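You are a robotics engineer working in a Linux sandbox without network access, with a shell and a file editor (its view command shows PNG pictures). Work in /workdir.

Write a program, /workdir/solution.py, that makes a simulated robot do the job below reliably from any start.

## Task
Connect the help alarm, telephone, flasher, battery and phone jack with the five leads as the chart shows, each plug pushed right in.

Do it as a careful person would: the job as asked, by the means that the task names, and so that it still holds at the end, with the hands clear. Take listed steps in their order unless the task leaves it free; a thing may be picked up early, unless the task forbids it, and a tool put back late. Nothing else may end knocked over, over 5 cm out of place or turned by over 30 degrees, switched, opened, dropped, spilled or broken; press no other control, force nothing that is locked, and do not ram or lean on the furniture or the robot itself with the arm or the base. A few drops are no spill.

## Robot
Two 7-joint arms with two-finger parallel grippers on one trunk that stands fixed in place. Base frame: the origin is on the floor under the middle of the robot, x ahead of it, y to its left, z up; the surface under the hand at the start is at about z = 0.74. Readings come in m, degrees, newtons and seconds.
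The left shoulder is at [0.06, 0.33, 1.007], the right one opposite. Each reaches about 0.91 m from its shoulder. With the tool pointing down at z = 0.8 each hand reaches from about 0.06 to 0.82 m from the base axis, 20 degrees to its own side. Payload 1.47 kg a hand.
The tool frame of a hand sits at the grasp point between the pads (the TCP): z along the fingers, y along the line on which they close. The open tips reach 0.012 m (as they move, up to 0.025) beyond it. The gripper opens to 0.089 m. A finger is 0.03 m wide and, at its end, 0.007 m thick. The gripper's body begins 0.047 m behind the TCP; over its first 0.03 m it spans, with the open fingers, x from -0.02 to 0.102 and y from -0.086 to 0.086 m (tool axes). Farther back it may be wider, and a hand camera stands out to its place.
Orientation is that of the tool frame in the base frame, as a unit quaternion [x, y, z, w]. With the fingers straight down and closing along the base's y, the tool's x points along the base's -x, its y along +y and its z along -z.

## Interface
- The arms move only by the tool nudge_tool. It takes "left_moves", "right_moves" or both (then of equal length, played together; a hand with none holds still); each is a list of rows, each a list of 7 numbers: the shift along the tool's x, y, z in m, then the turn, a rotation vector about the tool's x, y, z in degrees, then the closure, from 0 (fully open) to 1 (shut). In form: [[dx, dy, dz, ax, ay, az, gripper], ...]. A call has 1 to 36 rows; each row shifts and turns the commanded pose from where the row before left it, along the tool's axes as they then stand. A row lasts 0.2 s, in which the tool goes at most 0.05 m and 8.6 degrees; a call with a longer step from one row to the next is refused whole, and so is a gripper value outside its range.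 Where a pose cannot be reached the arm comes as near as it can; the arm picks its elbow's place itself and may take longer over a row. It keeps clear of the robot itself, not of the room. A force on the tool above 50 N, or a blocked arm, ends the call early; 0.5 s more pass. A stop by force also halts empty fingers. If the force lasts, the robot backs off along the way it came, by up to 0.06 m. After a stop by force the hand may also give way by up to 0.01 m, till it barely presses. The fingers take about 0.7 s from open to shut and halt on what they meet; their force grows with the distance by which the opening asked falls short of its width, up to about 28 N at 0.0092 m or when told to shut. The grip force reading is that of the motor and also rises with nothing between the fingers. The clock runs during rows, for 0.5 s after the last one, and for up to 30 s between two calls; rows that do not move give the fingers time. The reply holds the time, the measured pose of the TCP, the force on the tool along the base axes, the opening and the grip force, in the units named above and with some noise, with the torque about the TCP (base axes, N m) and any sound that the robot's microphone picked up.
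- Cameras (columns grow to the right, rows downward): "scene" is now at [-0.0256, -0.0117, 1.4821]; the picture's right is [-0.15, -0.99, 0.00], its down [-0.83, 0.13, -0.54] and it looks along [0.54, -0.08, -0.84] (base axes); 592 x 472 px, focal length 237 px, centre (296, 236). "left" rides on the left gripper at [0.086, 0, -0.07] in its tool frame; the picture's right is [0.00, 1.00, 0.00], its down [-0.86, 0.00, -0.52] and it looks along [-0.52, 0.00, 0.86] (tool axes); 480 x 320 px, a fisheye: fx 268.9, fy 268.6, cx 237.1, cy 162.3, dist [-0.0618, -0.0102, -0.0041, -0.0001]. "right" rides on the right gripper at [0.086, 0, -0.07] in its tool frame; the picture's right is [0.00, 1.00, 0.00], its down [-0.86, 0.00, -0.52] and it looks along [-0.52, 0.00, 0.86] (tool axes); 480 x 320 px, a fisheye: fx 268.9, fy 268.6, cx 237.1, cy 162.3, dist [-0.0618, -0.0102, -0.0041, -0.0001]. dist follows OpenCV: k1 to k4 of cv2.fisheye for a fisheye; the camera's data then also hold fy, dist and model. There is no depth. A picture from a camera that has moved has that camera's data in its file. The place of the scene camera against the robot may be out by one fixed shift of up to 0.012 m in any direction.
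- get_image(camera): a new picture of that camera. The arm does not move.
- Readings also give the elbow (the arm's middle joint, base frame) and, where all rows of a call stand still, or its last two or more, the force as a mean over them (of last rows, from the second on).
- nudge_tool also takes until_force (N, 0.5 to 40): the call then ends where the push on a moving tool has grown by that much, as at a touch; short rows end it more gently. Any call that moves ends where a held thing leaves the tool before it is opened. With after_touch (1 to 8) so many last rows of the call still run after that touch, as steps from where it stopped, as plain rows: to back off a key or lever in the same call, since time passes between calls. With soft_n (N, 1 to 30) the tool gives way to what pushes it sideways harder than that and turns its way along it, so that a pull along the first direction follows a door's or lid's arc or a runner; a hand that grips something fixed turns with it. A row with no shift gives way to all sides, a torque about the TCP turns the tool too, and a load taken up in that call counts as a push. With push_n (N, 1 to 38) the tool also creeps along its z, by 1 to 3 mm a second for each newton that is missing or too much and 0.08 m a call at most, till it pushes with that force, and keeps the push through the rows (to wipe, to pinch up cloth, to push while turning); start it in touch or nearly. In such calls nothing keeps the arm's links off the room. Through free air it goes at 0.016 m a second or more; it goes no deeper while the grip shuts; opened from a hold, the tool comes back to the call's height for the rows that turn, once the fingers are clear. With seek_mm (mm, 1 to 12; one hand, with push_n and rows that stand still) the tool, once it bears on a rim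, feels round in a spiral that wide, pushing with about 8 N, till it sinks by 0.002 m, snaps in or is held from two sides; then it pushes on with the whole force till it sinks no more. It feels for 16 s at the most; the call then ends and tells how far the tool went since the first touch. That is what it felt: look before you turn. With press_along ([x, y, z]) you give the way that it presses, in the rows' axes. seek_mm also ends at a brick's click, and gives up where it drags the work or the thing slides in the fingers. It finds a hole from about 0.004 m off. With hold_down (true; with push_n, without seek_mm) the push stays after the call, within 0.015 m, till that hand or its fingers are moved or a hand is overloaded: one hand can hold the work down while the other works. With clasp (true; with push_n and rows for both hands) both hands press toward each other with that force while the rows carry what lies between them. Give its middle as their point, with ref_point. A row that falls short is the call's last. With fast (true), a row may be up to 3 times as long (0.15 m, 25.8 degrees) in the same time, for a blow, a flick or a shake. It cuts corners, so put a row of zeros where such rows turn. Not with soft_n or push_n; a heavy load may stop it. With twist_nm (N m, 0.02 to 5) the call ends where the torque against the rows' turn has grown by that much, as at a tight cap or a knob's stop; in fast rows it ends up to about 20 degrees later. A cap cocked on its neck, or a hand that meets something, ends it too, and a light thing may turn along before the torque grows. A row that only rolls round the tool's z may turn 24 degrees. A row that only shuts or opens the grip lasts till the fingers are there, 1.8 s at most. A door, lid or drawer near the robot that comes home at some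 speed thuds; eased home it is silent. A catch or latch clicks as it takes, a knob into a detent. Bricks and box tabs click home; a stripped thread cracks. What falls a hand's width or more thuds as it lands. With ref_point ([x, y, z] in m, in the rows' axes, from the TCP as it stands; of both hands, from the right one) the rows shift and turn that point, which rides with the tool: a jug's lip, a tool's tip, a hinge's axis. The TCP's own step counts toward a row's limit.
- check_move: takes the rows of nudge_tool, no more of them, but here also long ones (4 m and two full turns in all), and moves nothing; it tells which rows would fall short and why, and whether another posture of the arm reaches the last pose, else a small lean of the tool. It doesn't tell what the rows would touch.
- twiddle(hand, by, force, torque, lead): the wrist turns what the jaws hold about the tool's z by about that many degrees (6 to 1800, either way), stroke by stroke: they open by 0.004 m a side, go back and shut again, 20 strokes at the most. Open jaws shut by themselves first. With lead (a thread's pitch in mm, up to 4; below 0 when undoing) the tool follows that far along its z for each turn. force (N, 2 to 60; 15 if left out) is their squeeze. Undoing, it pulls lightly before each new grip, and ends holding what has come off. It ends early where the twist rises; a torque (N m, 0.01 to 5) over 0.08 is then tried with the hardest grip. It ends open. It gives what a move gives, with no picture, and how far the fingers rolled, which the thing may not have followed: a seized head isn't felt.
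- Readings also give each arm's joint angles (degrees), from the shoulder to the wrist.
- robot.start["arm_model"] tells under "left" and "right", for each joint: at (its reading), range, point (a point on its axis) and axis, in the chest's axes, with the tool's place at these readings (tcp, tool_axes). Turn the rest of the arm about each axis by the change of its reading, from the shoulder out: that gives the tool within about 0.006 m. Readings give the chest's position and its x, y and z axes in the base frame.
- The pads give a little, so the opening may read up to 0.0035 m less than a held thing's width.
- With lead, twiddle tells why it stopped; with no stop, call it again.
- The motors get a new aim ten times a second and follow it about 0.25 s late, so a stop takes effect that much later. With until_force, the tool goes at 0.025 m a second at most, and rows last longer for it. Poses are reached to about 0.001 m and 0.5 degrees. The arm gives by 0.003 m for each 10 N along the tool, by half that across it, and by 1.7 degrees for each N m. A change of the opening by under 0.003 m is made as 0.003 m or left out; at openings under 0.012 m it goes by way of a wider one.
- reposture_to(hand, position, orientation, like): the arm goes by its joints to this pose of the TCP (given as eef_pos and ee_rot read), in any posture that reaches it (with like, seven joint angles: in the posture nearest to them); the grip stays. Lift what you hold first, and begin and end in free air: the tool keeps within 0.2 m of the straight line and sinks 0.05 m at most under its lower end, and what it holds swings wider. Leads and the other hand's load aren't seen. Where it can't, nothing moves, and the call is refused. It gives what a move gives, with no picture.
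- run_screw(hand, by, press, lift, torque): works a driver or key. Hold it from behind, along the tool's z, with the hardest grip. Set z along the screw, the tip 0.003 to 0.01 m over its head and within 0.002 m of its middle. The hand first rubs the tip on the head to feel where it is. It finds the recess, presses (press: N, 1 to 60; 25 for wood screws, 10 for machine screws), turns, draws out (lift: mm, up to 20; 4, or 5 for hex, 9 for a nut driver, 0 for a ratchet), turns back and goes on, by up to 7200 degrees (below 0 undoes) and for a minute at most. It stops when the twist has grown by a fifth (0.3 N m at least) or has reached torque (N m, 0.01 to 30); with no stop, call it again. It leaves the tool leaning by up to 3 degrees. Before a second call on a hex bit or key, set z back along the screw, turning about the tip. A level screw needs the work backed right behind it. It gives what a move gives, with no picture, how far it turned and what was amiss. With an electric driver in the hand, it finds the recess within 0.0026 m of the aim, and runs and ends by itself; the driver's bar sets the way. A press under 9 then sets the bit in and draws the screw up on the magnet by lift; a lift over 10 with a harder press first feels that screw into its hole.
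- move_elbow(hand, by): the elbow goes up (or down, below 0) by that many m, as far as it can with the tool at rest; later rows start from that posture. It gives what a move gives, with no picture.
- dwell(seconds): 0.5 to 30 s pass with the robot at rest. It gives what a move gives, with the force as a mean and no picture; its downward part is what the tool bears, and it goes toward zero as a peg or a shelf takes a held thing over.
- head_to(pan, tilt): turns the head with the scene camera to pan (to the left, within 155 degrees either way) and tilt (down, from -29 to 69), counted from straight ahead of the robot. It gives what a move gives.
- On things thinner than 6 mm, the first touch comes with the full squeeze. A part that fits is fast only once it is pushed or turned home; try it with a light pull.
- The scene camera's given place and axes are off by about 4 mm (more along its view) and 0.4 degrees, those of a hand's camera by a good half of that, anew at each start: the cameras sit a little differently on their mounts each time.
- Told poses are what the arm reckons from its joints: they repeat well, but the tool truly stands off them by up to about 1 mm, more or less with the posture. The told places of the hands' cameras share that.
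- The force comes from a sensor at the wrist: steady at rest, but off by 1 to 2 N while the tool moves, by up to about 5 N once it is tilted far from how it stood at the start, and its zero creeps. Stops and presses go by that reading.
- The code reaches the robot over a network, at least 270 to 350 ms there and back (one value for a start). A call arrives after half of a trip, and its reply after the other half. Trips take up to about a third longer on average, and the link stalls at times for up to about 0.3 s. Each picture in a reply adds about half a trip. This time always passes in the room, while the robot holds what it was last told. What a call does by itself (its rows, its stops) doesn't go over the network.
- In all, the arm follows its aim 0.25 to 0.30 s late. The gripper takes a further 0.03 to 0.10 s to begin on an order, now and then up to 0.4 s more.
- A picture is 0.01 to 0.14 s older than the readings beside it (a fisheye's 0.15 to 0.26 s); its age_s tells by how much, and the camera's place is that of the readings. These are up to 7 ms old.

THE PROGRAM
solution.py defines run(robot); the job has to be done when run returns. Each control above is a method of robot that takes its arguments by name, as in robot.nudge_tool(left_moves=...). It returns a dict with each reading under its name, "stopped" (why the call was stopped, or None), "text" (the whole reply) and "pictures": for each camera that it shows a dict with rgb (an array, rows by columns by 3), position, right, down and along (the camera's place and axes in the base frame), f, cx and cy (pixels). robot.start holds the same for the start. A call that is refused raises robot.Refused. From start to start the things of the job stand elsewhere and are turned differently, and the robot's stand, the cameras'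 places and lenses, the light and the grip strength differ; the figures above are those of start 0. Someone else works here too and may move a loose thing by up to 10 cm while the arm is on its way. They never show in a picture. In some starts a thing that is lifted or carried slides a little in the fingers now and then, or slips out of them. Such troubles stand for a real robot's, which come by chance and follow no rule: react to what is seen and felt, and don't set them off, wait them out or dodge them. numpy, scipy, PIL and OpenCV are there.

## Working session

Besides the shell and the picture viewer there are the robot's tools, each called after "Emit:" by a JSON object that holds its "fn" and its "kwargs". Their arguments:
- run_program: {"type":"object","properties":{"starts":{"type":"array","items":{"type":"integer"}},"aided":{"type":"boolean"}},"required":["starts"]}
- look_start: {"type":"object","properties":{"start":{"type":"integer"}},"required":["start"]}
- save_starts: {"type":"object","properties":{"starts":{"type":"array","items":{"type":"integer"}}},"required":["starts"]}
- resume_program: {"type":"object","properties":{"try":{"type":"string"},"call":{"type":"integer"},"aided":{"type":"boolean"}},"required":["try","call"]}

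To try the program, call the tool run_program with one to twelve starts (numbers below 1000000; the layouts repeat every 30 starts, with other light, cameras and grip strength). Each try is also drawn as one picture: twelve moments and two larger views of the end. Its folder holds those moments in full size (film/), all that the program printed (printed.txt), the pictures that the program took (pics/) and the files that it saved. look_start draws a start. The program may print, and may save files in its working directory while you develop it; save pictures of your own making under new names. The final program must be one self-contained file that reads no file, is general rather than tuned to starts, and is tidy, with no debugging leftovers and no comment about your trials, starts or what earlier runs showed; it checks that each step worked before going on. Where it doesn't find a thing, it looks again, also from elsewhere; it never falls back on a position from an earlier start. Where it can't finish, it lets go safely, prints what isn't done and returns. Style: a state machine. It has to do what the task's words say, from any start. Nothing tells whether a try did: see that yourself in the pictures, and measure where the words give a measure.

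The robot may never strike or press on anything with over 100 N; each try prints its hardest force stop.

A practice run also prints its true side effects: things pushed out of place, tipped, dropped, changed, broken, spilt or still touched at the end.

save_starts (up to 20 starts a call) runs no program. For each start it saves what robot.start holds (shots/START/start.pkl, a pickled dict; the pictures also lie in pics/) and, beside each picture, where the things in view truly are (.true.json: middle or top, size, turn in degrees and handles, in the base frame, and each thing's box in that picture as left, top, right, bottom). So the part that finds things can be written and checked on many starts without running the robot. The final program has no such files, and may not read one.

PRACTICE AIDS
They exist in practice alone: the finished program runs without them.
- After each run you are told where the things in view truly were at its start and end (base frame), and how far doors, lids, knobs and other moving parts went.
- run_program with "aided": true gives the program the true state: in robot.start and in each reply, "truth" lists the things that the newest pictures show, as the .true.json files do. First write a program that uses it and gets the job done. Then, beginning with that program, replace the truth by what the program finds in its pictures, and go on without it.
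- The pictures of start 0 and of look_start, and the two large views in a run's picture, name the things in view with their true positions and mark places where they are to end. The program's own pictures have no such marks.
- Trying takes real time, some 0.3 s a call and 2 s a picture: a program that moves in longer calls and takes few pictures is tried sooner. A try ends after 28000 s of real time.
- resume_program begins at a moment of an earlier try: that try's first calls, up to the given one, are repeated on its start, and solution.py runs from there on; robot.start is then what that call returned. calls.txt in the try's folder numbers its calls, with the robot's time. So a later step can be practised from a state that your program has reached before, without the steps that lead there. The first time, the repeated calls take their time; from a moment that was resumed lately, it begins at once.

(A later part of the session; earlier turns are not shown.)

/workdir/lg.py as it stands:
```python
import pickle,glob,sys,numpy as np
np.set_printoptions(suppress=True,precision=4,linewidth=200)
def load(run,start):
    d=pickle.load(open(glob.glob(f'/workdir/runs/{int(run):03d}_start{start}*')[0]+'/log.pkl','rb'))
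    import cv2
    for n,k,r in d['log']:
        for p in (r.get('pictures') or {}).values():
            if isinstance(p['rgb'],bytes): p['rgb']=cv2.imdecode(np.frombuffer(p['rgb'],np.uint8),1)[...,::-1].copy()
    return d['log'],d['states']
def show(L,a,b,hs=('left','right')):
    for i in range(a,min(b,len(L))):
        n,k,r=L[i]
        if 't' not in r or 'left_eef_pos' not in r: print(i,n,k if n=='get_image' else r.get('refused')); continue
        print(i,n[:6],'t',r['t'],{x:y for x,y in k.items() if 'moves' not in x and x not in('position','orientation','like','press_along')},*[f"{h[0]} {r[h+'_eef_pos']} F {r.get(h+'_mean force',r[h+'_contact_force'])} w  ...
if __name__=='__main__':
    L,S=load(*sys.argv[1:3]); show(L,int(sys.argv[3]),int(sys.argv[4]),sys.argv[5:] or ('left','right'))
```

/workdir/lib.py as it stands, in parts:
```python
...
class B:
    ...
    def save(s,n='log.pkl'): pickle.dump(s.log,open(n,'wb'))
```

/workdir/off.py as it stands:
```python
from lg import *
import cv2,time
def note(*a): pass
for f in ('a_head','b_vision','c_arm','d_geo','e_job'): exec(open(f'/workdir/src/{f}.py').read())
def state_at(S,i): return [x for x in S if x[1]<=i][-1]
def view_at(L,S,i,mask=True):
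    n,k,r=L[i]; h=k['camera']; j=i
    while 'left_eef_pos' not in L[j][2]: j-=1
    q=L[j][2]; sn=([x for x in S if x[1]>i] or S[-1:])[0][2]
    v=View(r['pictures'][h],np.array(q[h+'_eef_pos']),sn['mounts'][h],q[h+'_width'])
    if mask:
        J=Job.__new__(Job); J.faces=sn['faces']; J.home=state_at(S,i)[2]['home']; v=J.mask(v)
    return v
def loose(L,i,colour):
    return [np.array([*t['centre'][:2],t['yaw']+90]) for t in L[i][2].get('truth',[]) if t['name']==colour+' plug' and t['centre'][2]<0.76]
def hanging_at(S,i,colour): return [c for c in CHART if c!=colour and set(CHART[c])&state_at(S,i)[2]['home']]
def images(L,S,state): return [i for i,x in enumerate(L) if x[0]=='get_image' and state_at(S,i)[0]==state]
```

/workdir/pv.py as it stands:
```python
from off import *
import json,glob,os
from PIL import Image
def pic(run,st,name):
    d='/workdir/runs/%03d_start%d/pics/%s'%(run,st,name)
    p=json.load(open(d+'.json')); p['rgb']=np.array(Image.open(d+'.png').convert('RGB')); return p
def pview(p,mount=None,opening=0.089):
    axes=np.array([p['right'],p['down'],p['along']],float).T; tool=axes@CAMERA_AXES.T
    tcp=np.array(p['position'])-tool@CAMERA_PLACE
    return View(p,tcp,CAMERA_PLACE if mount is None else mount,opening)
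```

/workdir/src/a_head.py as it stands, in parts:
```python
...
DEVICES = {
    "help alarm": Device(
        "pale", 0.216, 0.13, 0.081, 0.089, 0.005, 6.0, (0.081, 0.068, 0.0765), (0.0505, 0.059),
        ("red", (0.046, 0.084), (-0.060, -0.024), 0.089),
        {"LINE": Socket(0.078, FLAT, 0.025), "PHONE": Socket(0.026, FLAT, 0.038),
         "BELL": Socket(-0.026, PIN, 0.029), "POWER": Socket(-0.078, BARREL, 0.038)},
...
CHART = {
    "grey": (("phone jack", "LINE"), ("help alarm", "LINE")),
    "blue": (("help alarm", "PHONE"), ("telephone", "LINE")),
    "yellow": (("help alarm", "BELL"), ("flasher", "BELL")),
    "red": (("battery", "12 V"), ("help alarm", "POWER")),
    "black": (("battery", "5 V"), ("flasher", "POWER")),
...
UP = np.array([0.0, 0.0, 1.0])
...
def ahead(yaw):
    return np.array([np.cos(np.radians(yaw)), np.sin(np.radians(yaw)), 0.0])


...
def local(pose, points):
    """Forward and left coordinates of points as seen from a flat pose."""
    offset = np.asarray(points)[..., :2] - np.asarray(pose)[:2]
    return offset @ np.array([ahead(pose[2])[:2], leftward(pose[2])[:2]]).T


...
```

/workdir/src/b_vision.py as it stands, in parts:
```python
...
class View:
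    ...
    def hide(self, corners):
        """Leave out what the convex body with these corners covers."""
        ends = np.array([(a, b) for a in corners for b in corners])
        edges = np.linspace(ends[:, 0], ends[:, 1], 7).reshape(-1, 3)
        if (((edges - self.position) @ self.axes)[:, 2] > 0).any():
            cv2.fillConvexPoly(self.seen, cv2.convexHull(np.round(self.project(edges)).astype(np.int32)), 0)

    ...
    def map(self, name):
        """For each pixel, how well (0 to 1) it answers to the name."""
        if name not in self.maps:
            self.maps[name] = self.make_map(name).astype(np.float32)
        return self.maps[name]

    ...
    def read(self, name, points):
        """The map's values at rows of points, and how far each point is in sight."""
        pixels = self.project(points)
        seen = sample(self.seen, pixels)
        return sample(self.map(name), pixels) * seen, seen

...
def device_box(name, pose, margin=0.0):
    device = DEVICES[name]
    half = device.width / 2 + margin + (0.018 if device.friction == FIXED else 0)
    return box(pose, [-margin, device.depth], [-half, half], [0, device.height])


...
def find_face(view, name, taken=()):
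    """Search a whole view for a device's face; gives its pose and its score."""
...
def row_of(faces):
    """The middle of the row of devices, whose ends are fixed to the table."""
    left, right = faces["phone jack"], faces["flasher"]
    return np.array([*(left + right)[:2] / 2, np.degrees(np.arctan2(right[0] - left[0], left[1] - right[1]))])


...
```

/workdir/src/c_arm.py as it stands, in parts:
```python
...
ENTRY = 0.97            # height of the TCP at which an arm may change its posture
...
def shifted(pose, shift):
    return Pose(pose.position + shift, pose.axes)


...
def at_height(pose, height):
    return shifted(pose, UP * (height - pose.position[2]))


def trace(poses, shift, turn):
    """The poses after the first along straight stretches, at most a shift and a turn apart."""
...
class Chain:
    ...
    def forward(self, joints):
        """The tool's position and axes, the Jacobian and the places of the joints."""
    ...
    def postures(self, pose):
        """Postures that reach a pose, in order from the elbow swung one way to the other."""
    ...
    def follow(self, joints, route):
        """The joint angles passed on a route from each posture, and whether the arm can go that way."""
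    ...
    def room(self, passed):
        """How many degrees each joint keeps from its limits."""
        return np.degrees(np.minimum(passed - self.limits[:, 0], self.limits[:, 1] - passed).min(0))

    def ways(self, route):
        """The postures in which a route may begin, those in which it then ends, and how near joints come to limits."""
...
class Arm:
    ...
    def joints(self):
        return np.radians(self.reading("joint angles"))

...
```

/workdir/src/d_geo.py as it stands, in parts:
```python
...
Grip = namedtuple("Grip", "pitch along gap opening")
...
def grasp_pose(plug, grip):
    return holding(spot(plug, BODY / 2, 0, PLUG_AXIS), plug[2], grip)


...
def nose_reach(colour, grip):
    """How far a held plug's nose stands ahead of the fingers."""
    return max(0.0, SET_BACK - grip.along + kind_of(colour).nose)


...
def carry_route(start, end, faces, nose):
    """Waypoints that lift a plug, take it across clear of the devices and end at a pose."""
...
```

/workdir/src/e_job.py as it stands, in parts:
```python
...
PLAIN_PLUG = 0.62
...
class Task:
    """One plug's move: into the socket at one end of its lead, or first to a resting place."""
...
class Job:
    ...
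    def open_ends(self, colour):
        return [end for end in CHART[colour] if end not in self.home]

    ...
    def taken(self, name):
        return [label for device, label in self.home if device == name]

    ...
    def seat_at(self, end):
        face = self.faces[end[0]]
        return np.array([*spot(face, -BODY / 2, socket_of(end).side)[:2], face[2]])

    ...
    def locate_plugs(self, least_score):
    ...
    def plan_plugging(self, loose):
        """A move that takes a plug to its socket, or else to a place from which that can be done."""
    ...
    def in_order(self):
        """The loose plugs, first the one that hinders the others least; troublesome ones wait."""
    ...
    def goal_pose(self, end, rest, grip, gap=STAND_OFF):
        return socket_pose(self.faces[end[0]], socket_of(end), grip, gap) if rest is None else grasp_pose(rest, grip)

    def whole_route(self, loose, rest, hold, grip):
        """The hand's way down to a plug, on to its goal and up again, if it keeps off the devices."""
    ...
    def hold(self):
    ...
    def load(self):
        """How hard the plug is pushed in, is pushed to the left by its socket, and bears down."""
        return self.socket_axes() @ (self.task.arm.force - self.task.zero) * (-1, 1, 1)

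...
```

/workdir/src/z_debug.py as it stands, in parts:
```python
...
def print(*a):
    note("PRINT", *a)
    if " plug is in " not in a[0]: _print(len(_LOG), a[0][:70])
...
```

View /workdir/tmp.png

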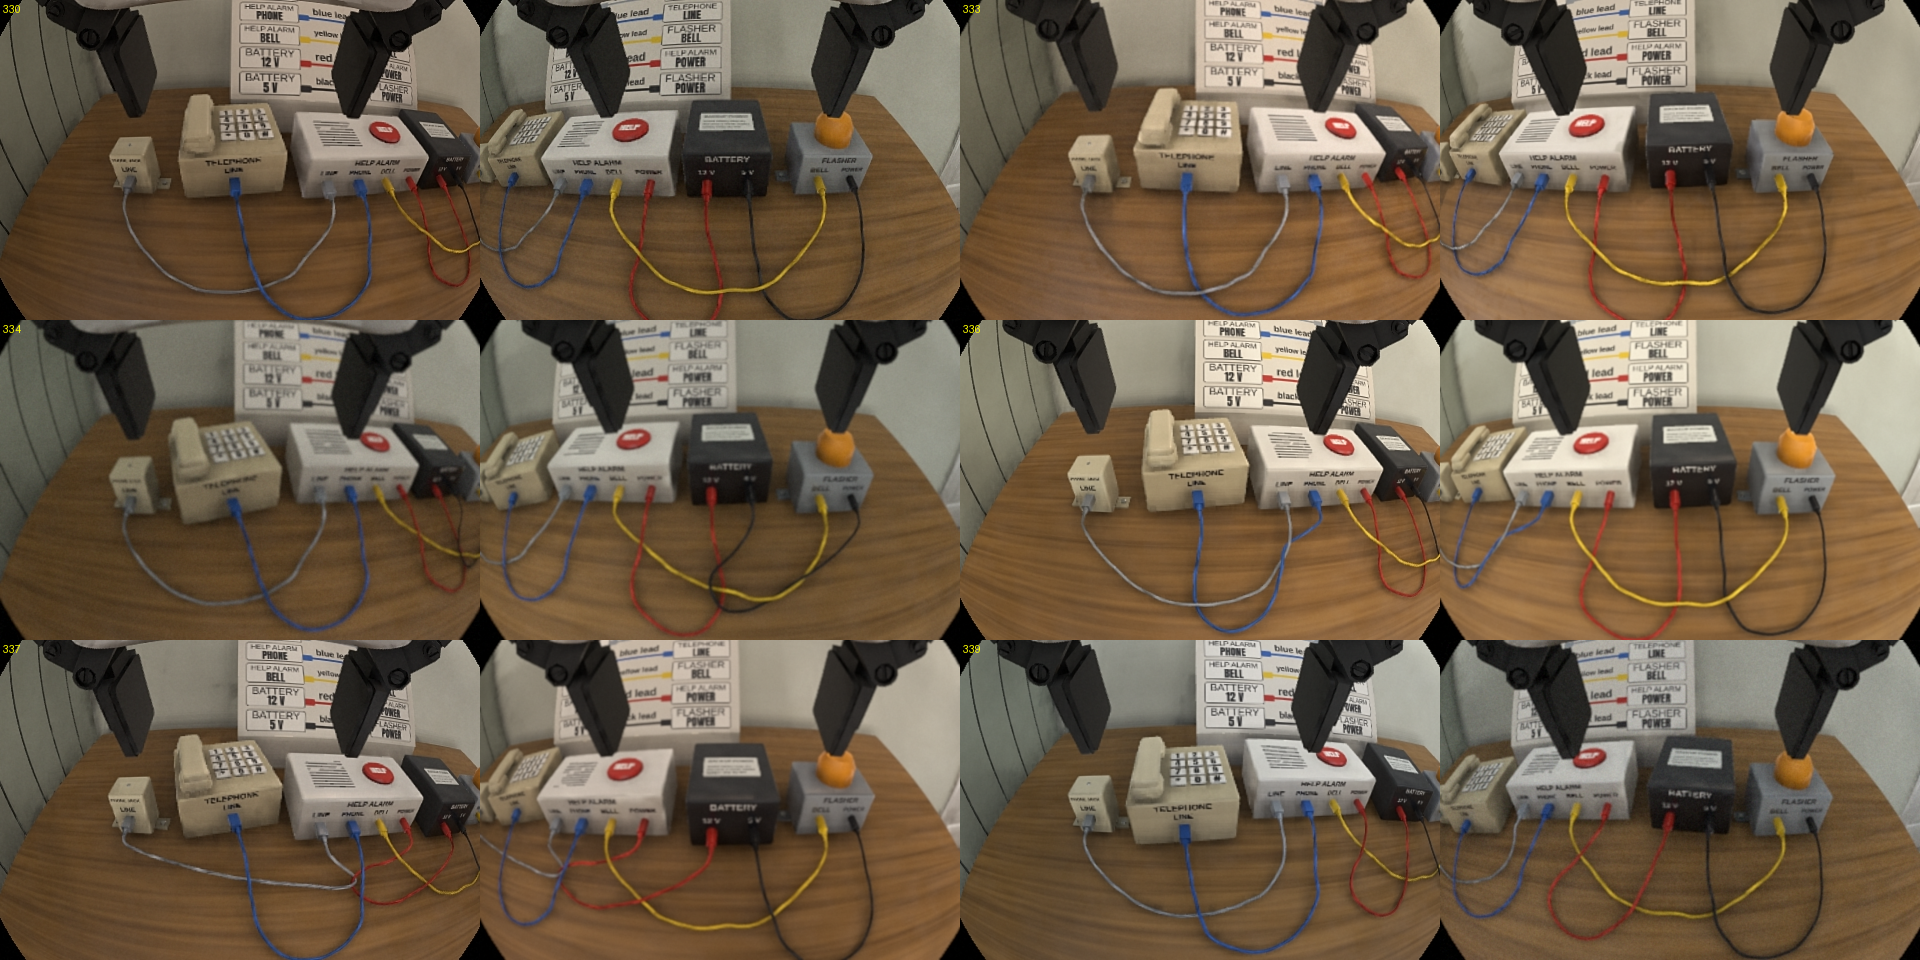

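View /workdir/tmp2.png

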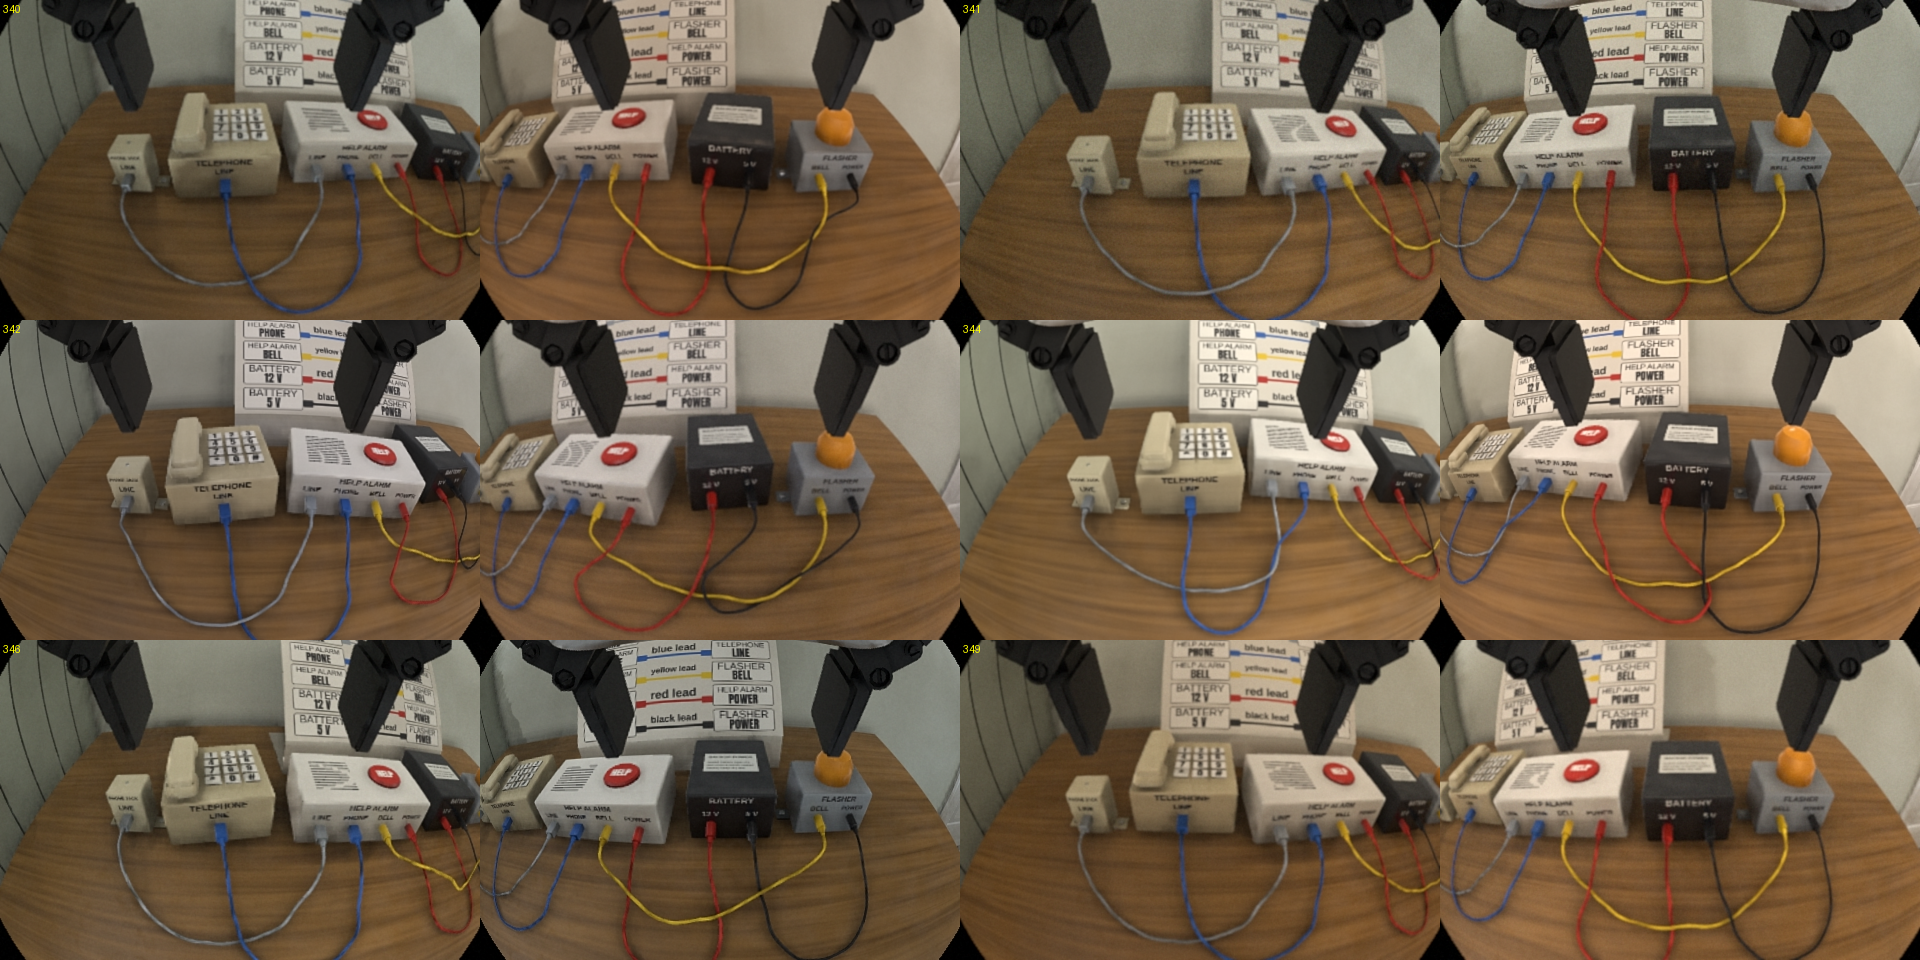

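```bash
cd /workdir; cat > t10.py <<'EOF'
from pv import *
import types
np.set_printoptions(suppress=True,precision=3,linewidth=200)
L,S=load(31,181)
def case(run,st,upto,open_ends):
    J=Job(types.SimpleNamespace(start=L[0][2]))
    fs=sorted([os.path.basename(f)[:-5] for f in glob.glob('runs/%03d_start%d/pics/*.json'%(run,st))],key=lambda f:int(f.split('_')[0]))
    fs=[f for f in fs if int(f.split('_')[0])<upto][-4:]
    J.views=[pview(pic(run,st,n)) for n in fs]
    J.home={e for c in CHART for e in CHART[c]}-set(open_ends); J.pushed=set(J.home)
    for name in DEVICES:
        J.faces[name]=max((find_face(v,name,J.taken(name)) for v in J.views[:2]),key=lambda f:f[1])[0]
        for v in J.views[:2]: v.hide(device_box(name,J.faces[name]))
    J.row=J.rig.left.chain.row=J.rig.right.chain.row=row_of(J.faces)
    J.locate_plugs(PLAIN_PLUG); J.begun=open_ends[0]
    lo=[l for l in J.in_order() if l.end==open_ends[0]][0]; t=J.task=J.plan_plugging(lo); ch=t.arm.chain
    g=grasp_pose(t.hold,t.grip); back=shifted(g,0.005*UP-0.022*ahead(t.hold[2]))
    route=carry_route(back,J.goal_pose(t.end,t.rest,t.grip),J.faces,0.018)
    print(run,st,t.colour,t.arm.name,t.plug,t.rest,len(t.swings))
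    for r in ([at_height(g,ENTRY),g],[at_height(g,ENTRY),g,back,*route]):
        passed,able=ch.follow(t.joints[None],r); el=ch.forward(passed[:,0])[3]
        print(f"  able {able} room {ch.room(passed).round()} elbow z {el[3][:,2].min():.3f} y {np.abs(el[3][:,1]).min():.3f} left {local(J.row,el[3])[:,1].max():.3f}")
A='help alarm'; PJ=('phone jack','LINE'); T=('telephone','LINE')
case(41,341,210,[(A,'BELL'),(A,'POWER'),(A,'LINE'),(A,'PHONE'),T,PJ])
case(41,334,289,[(A,'BELL'),(A,'POWER'),(A,'PHONE'),T,PJ])
case(41,346,407,[(A,'BELL'),(A,'PHONE'),T,PJ])
case(41,346,591,[PJ,(A,'BELL')])
case(40,302,431,[PJ])
EOF
OMP_NUM_THREADS=1 python3 t10.py; python3 - <<'EOF'
from PIL import Image
d='/workdir/runs/041_start346/pics/'
import glob
ims=[Image.open(glob.glob(d+n+'*.png')[0]).convert('RGB').rotate(180) for n in ('341_','351_','385_','674_','686_','678_')]
W=Image.new('RGB',(1800,800))
for i,m in enumerate(ims): W.paste(m.resize((600,400),Image.LANCZOS),(600*(i%3),400*(i//3)))
W.save('/workdir/tmp.png')
EOF
```

```text
41 341 yellow left [ 0.346 -0.227 65.   ] None 0
  able [ True] room [[131.  63. 135.  63. 137.  88. 138.]] elbow z 1.141 y 0.132 left 0.201
  able [False] room [[130.  61. 128.  63. 128.  88.  69.]] elbow z 1.129 y 0.119 left 0.314
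41 334 yellow left [ 0.478 -0.155 73.3  ] None 0
  able [ True] room [[129.  67. 164.  58. 160.  91. 124.]] elbow z 1.149 y 0.138 left 0.094
  able [ True] room [[128.  64. 151.  58. 149.  91.  37.]] elbow z 1.137 y 0.128 left 0.196
41 346 yellow left [ 0.351 -0.229 73.9  ] None 0
  able [ True] room [[131.  60. 132.  58. 135.  85. 146.]] elbow z 1.129 y 0.131 left 0.194
  able [False] room [[131.  57. 123.  58. 123.  85.  66.]] elbow z 1.115 y 0.115 left 0.331
41 346 grey left [ 0.518  0.209 17.3  ] None 0
  able [ True] room [[ 63.  89.  44.  48. 140. 120.   4.]] elbow z 1.252 y 0.193 left 0.308
  able [ True] room [[ 47.  89.  44.  44. 140. 120. -28.]] elbow z 1.252 y 0.193 left 0.308
40 302 grey left [ 0.403  0.28  68.   ] None 0
  able [False] room [[ 63.  77.  75.  26. 126. 100. 106.]] elbow z 1.257 y 0.314 left 0.383
  able [False] room [[ 27.  77.   3.  20. 126. 100. -40.]] elbow z 1.257 y 0.256 left 0.383
```

View /workdir/tmp.png

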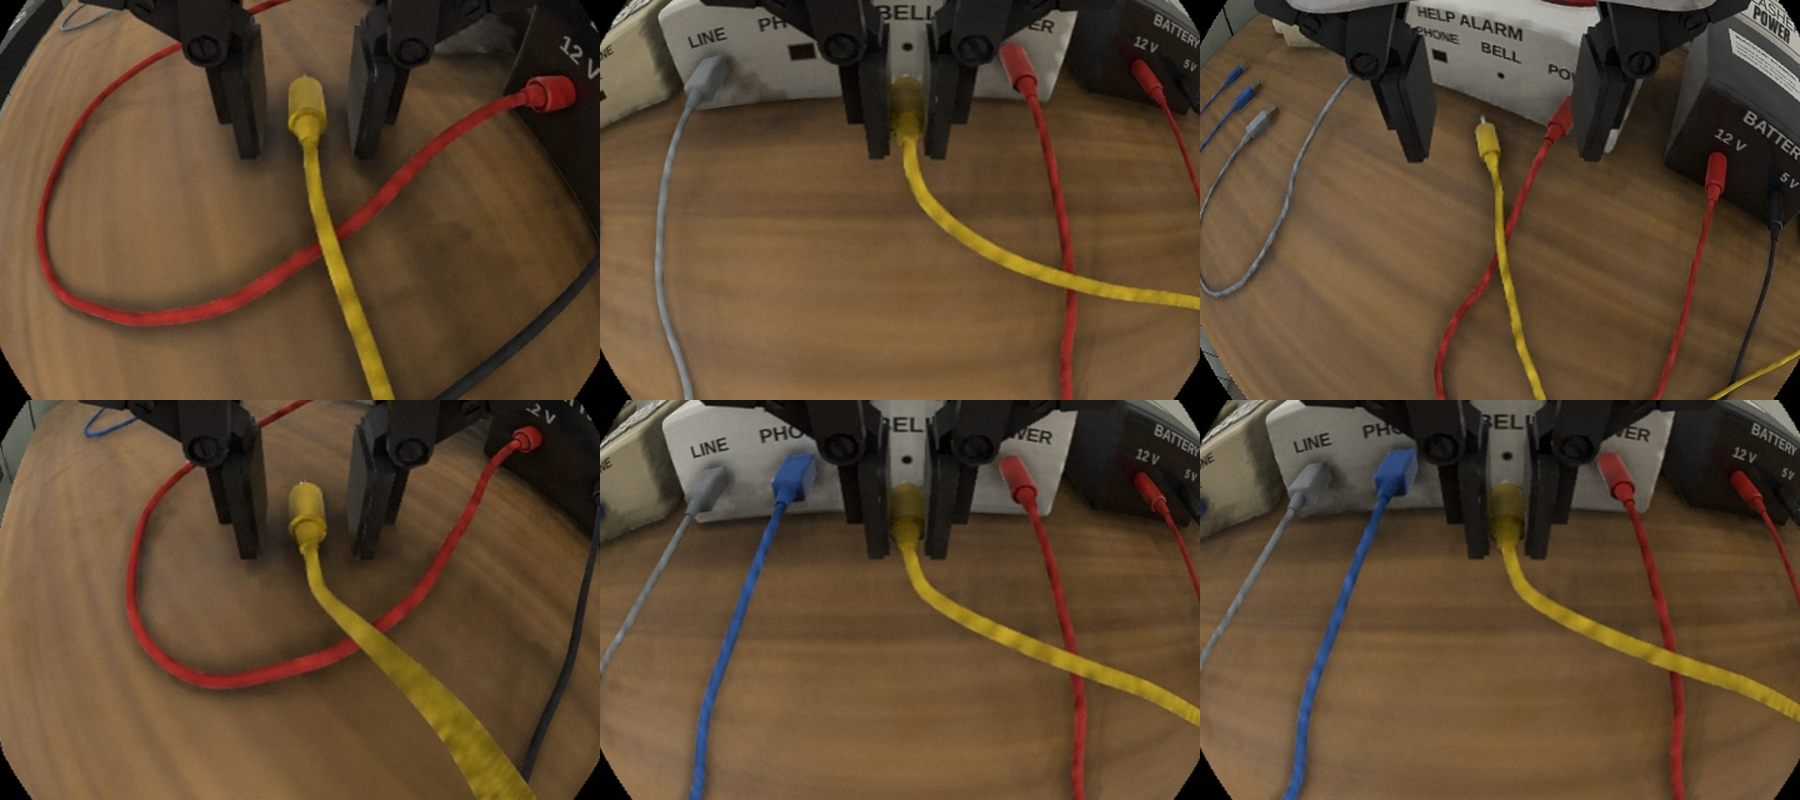

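```bash
cd /workdir; sed -e '/^case(/d' t10.py > t11.py; python3 - <<'EOF'
s=open('/workdir/t11.py').read()
s=s.replace("A='help alarm'","""    R=J.whole_route(t.loose,t.rest,t.hold,t.grip); R=[at_height(R[0],ENTRY),*R][::-1]
    P0=ch.postures(R[0]); passed,able=ch.follow(P0,R); k=ch.ways(R[::-1])[2].argmin(); print(ch.ways(R[::-1])[2].round(1))
    for j,pose in zip(passed[:,k],[R[0]]+trace(R,0.04,12)):
        p,ax,_,_=ch.forward(j[None]); print(np.degrees(j).round(),(1000*np.linalg.norm(p[0]-pose.position)).round(2),np.degrees(Rotation.from_matrix(ax[0].T@pose.axes).magnitude()).round(2))
    print(np.degrees(t.joints).round())
A='help alarm'""")
s+="case(41,346,591,[PJ,(A,'BELL')])\ncase(40,302,431,[PJ])\n"
open('/workdir/t11.py','w').write(s)
EOF
OMP_NUM_THREADS=1 python3 t11.py
```

```text
41 346 grey left [ 0.518  0.209 17.3  ] None 0
  able [ True] room [[ 63.  89.  44.  48. 140. 120.   4.]] elbow z 1.252 y 0.193 left 0.308
  able [ True] room [[ 47.  89.  44.  44. 140. 120. -28.]] elbow z 1.252 y 0.193 left 0.308
[inf inf inf inf inf inf inf inf inf inf inf inf inf inf inf inf inf inf inf inf inf inf inf inf inf inf inf inf 2.  1.7 1.4 1.3 inf inf inf inf inf inf inf inf inf]
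[ -59.   24.   66.  118.  -30.   48. -159.] 0.0 0.0
[ -56.   27.   62.  119.  -34.   45. -156.] 0.01 0.0
[ -52.   30.   57.  120.  -39.   42. -153.] 0.01 0.0
[ -49.   33.   53.  121.  -43.   38. -150.] 0.01 0.0
[ -52.   30.   54.  125.  -42.   36. -150.] 0.0 0.0
[ -55.   27.   57.  130.  -41.   34. -150.] 0.0 0.0
[ -59.   24.   61.  130.  -37.   36. -153.] 0.0 0.0
[ -54.   22.   61.  132.  -36.   35. -143.] 0.01 0.0
[ -49.   20.   60.  133.  -35.   35. -132.] 0.02 0.0
[ -42.   19.   59.  132.  -35.   36. -120.] 0.02 0.0
[ -38.   23.   53.  132.  -41.   34. -116.] 0.01 0.0
[ -34.   27.   48.  132.  -47.   32. -112.] 0.01 0.0
[ -39.   22.   55.  132.  -39.   35. -117.] 0.01 0.0
[ -45.   16.   62.  132.  -30.   38. -124.] 0.02 0.0
[ -53.   10.   70.  131.  -21.   41. -131.] 0.04 0.0
[ -63.    0.   80.  130.   -6.   44. -142.] 0.58 0.03
[ -65.  -16.   78.  127.   16.   52. -159.] 0.43 0.05
[ -61.  -18.   72.  123.   17.   58. -160.] 0.09 0.02
[ -61.  -18.   72.  123.   17.   58. -160.]
40 302 grey left [ 0.403  0.28  68.   ] None 0
  able [False] room [[ 63.  77.  75.  26. 126. 100. 106.]] elbow z 1.257 y 0.314 left 0.383
  able [False] room [[ 27.  77.   3.  20. 126. 100. -40.]] elbow z 1.257 y 0.256 left 0.383
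[1.4 inf inf 2.2 2.6 inf inf inf inf inf inf inf inf inf inf inf inf inf inf inf inf inf inf inf inf inf inf inf inf inf inf inf inf inf inf inf inf inf inf inf inf]
[ 65. -55. -80. 135. -64.  60. 205.] 0.0 0.0
[ 67. -55. -86. 136. -68.  56. 206.] 0.0 0.0
[ 70. -55. -91. 137. -72.  53. 208.] 0.0 0.0
[ 73. -56. -97. 137. -77.  50. 211.] 0.0 0.0
[ 68. -55. -95. 141. -78.  49. 210.] 0.0 0.0
[ 63. -55. -94. 145. -78.  49. 210.] 0.0 0.0
[ 61. -55. -89. 145. -74.  51. 208.] 0.0 0.0
[ 62. -50. -86. 149. -75.  49. 226.] 0.08 0.01
[ 64. -46. -82. 152. -75.  49. 244.] 0.07 0.01
[ 68. -42. -79. 154. -72.  49. 262.] 0.06 0.01
[ 74. -37. -76. 154. -68.  50. 278.] 0.02 0.0
[ 81. -32. -74. 153. -62.  50. 292.] 0.01 0.0
[ 89. -27. -74. 151. -54.  50. 305.] 0.02 0.01
[ 96. -21. -83. 152. -55.  43. 306.] 0.13 0.02
[110. -17. -99. 152. -56.  36. 308.] 0.32 0.06
[ 87. -16. -74. 153. -48.  40. 301.] 0.87 0.13
[ 80. -25. -65. 151. -49.  51. 301.] 0.72 0.14
[ 77. -31. -59. 149. -47.  59. 300.] 0.09 0.02
[ 76. -35. -54. 146. -45.  66. 299.] 0.03 0.01
[ 75. -38. -50. 143. -43.  72. 297.] 0.01 0.0
[ 74. -39. -46. 139. -41.  78. 296.] 0.01 0.0
[ 74. -39. -46. 139. -41.  78. -64.]
```

```bash
cd /workdir; cat > t12.py <<'EOF'
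from off import *
import types,sys,glob,re
from multiprocessing import Pool
np.set_printoptions(suppress=True,precision=3,linewidth=200)
def one(f):
    run,st=int(f[5:8]),int(re.search(r'start(\d+)',f)[1]); out=[]; low=[]
    try: L,S=load(run,st)
    except Exception: return out,low
    if S[0][0]=='resume': return out,low
    J=Job(types.SimpleNamespace(start=L[0][2]))
    low=[min((round(s*r[h+'_elbow'][1],3),run,st,i,h,np.round(r[h+'_elbow'],2).tolist(),str(r.get('stopped'))[:50]) for i,(n,k,r) in enumerate(L) if 'left_elbow' in r for h,s in (('left',1),('right',-1)))]
    if run<29: return out,low
    for k,x in enumerate(S[:-1]):
        if x[0]!='carry' or S[k+1][0]!='align' or any(L[n][0]=='reposture_to' for n in range(x[1],S[k+1][1])): continue
        sn=x[2]; t=sn['task']; J.faces=sn['faces']; J.row=J.rig.left.chain.row=J.rig.right.chain.row=sn['row']
        arm=getattr(J.rig,t['arm']); ch=arm.chain
        J.task=task=Task(t['colour'],t['end'],t['plug'],J.seat_at(t['end']),t['rest'],t['hold'],Grip(*t['grip']),arm,None,[],0)
        J.rig.readings=L[S[k+1][1]-1][2]; true=arm.joints
        J.rig.readings=L[x[1]][2]
        route=[arm.pose,*carry_route(arm.pose,J.goal_pose(task.end,task.rest,task.grip),J.faces,nose_reach(task.colour,task.grip))]
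        a=ch.follow(arm.joints[None],route)[0][-1,0]; b=ch.follow(arm.joints[None],[route[0]]+trace(route,0.01,3))[0][-1,0]
        out.append([np.degrees(np.abs(q-true).max()) for q in (a,b)]+[np.degrees(abs(q-true)[6]) for q in (a,b)])
    return out,low
with Pool(2) as P:
    R=P.map(one,sorted(glob.glob('runs/03[0-7]_start*/notes.txt')+glob.glob('runs/02[2-9]_start*/notes.txt')))
E=np.array(sum((r[0] for r in R),[])); print(len(E)); print(np.percentile(E,[50,90,99,100],axis=0))
for l in sorted(sum((r[1] for r in R),[]))[:10]: print(l)
EOF
OMP_NUM_THREADS=1 python3 t12.py
```

```text
346
[[0.617 0.561 0.311 0.288]
 [1.809 1.181 0.939 0.715]
 [2.88  2.568 1.86  1.38 ]
 [4.648 4.306 3.268 1.992]]
(0.069, 22, 48, 370, 'right', [0.15, -0.07, 1.12], 'None')
(0.086, 22, 59, 161, 'left', [0.14, 0.09, 1.16], 'None')
(0.102, 22, 53, 239, 'left', [0.15, 0.1, 1.18], 'None')
(0.103, 22, 55, 106, 'right', [0.09, -0.1, 1.2], 'None')
(0.11, 28, 140, 281, 'left', [0.23, 0.11, 1.11], 'None')
(0.111, 27, 131, 209, 'left', [0.23, 0.11, 1.12], 'None')
(0.112, 22, 50, 553, 'right', [0.26, -0.11, 1.06], 'None')
(0.114, 27, 129, 404, 'right', [0.26, -0.11, 1.02], 'None')
(0.114, 28, 127, 134, 'left', [0.23, 0.11, 1.11], 'None')
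(0.114, 29, 137, 263, 'left', [0.25, 0.11, 1.08], 'None')
```

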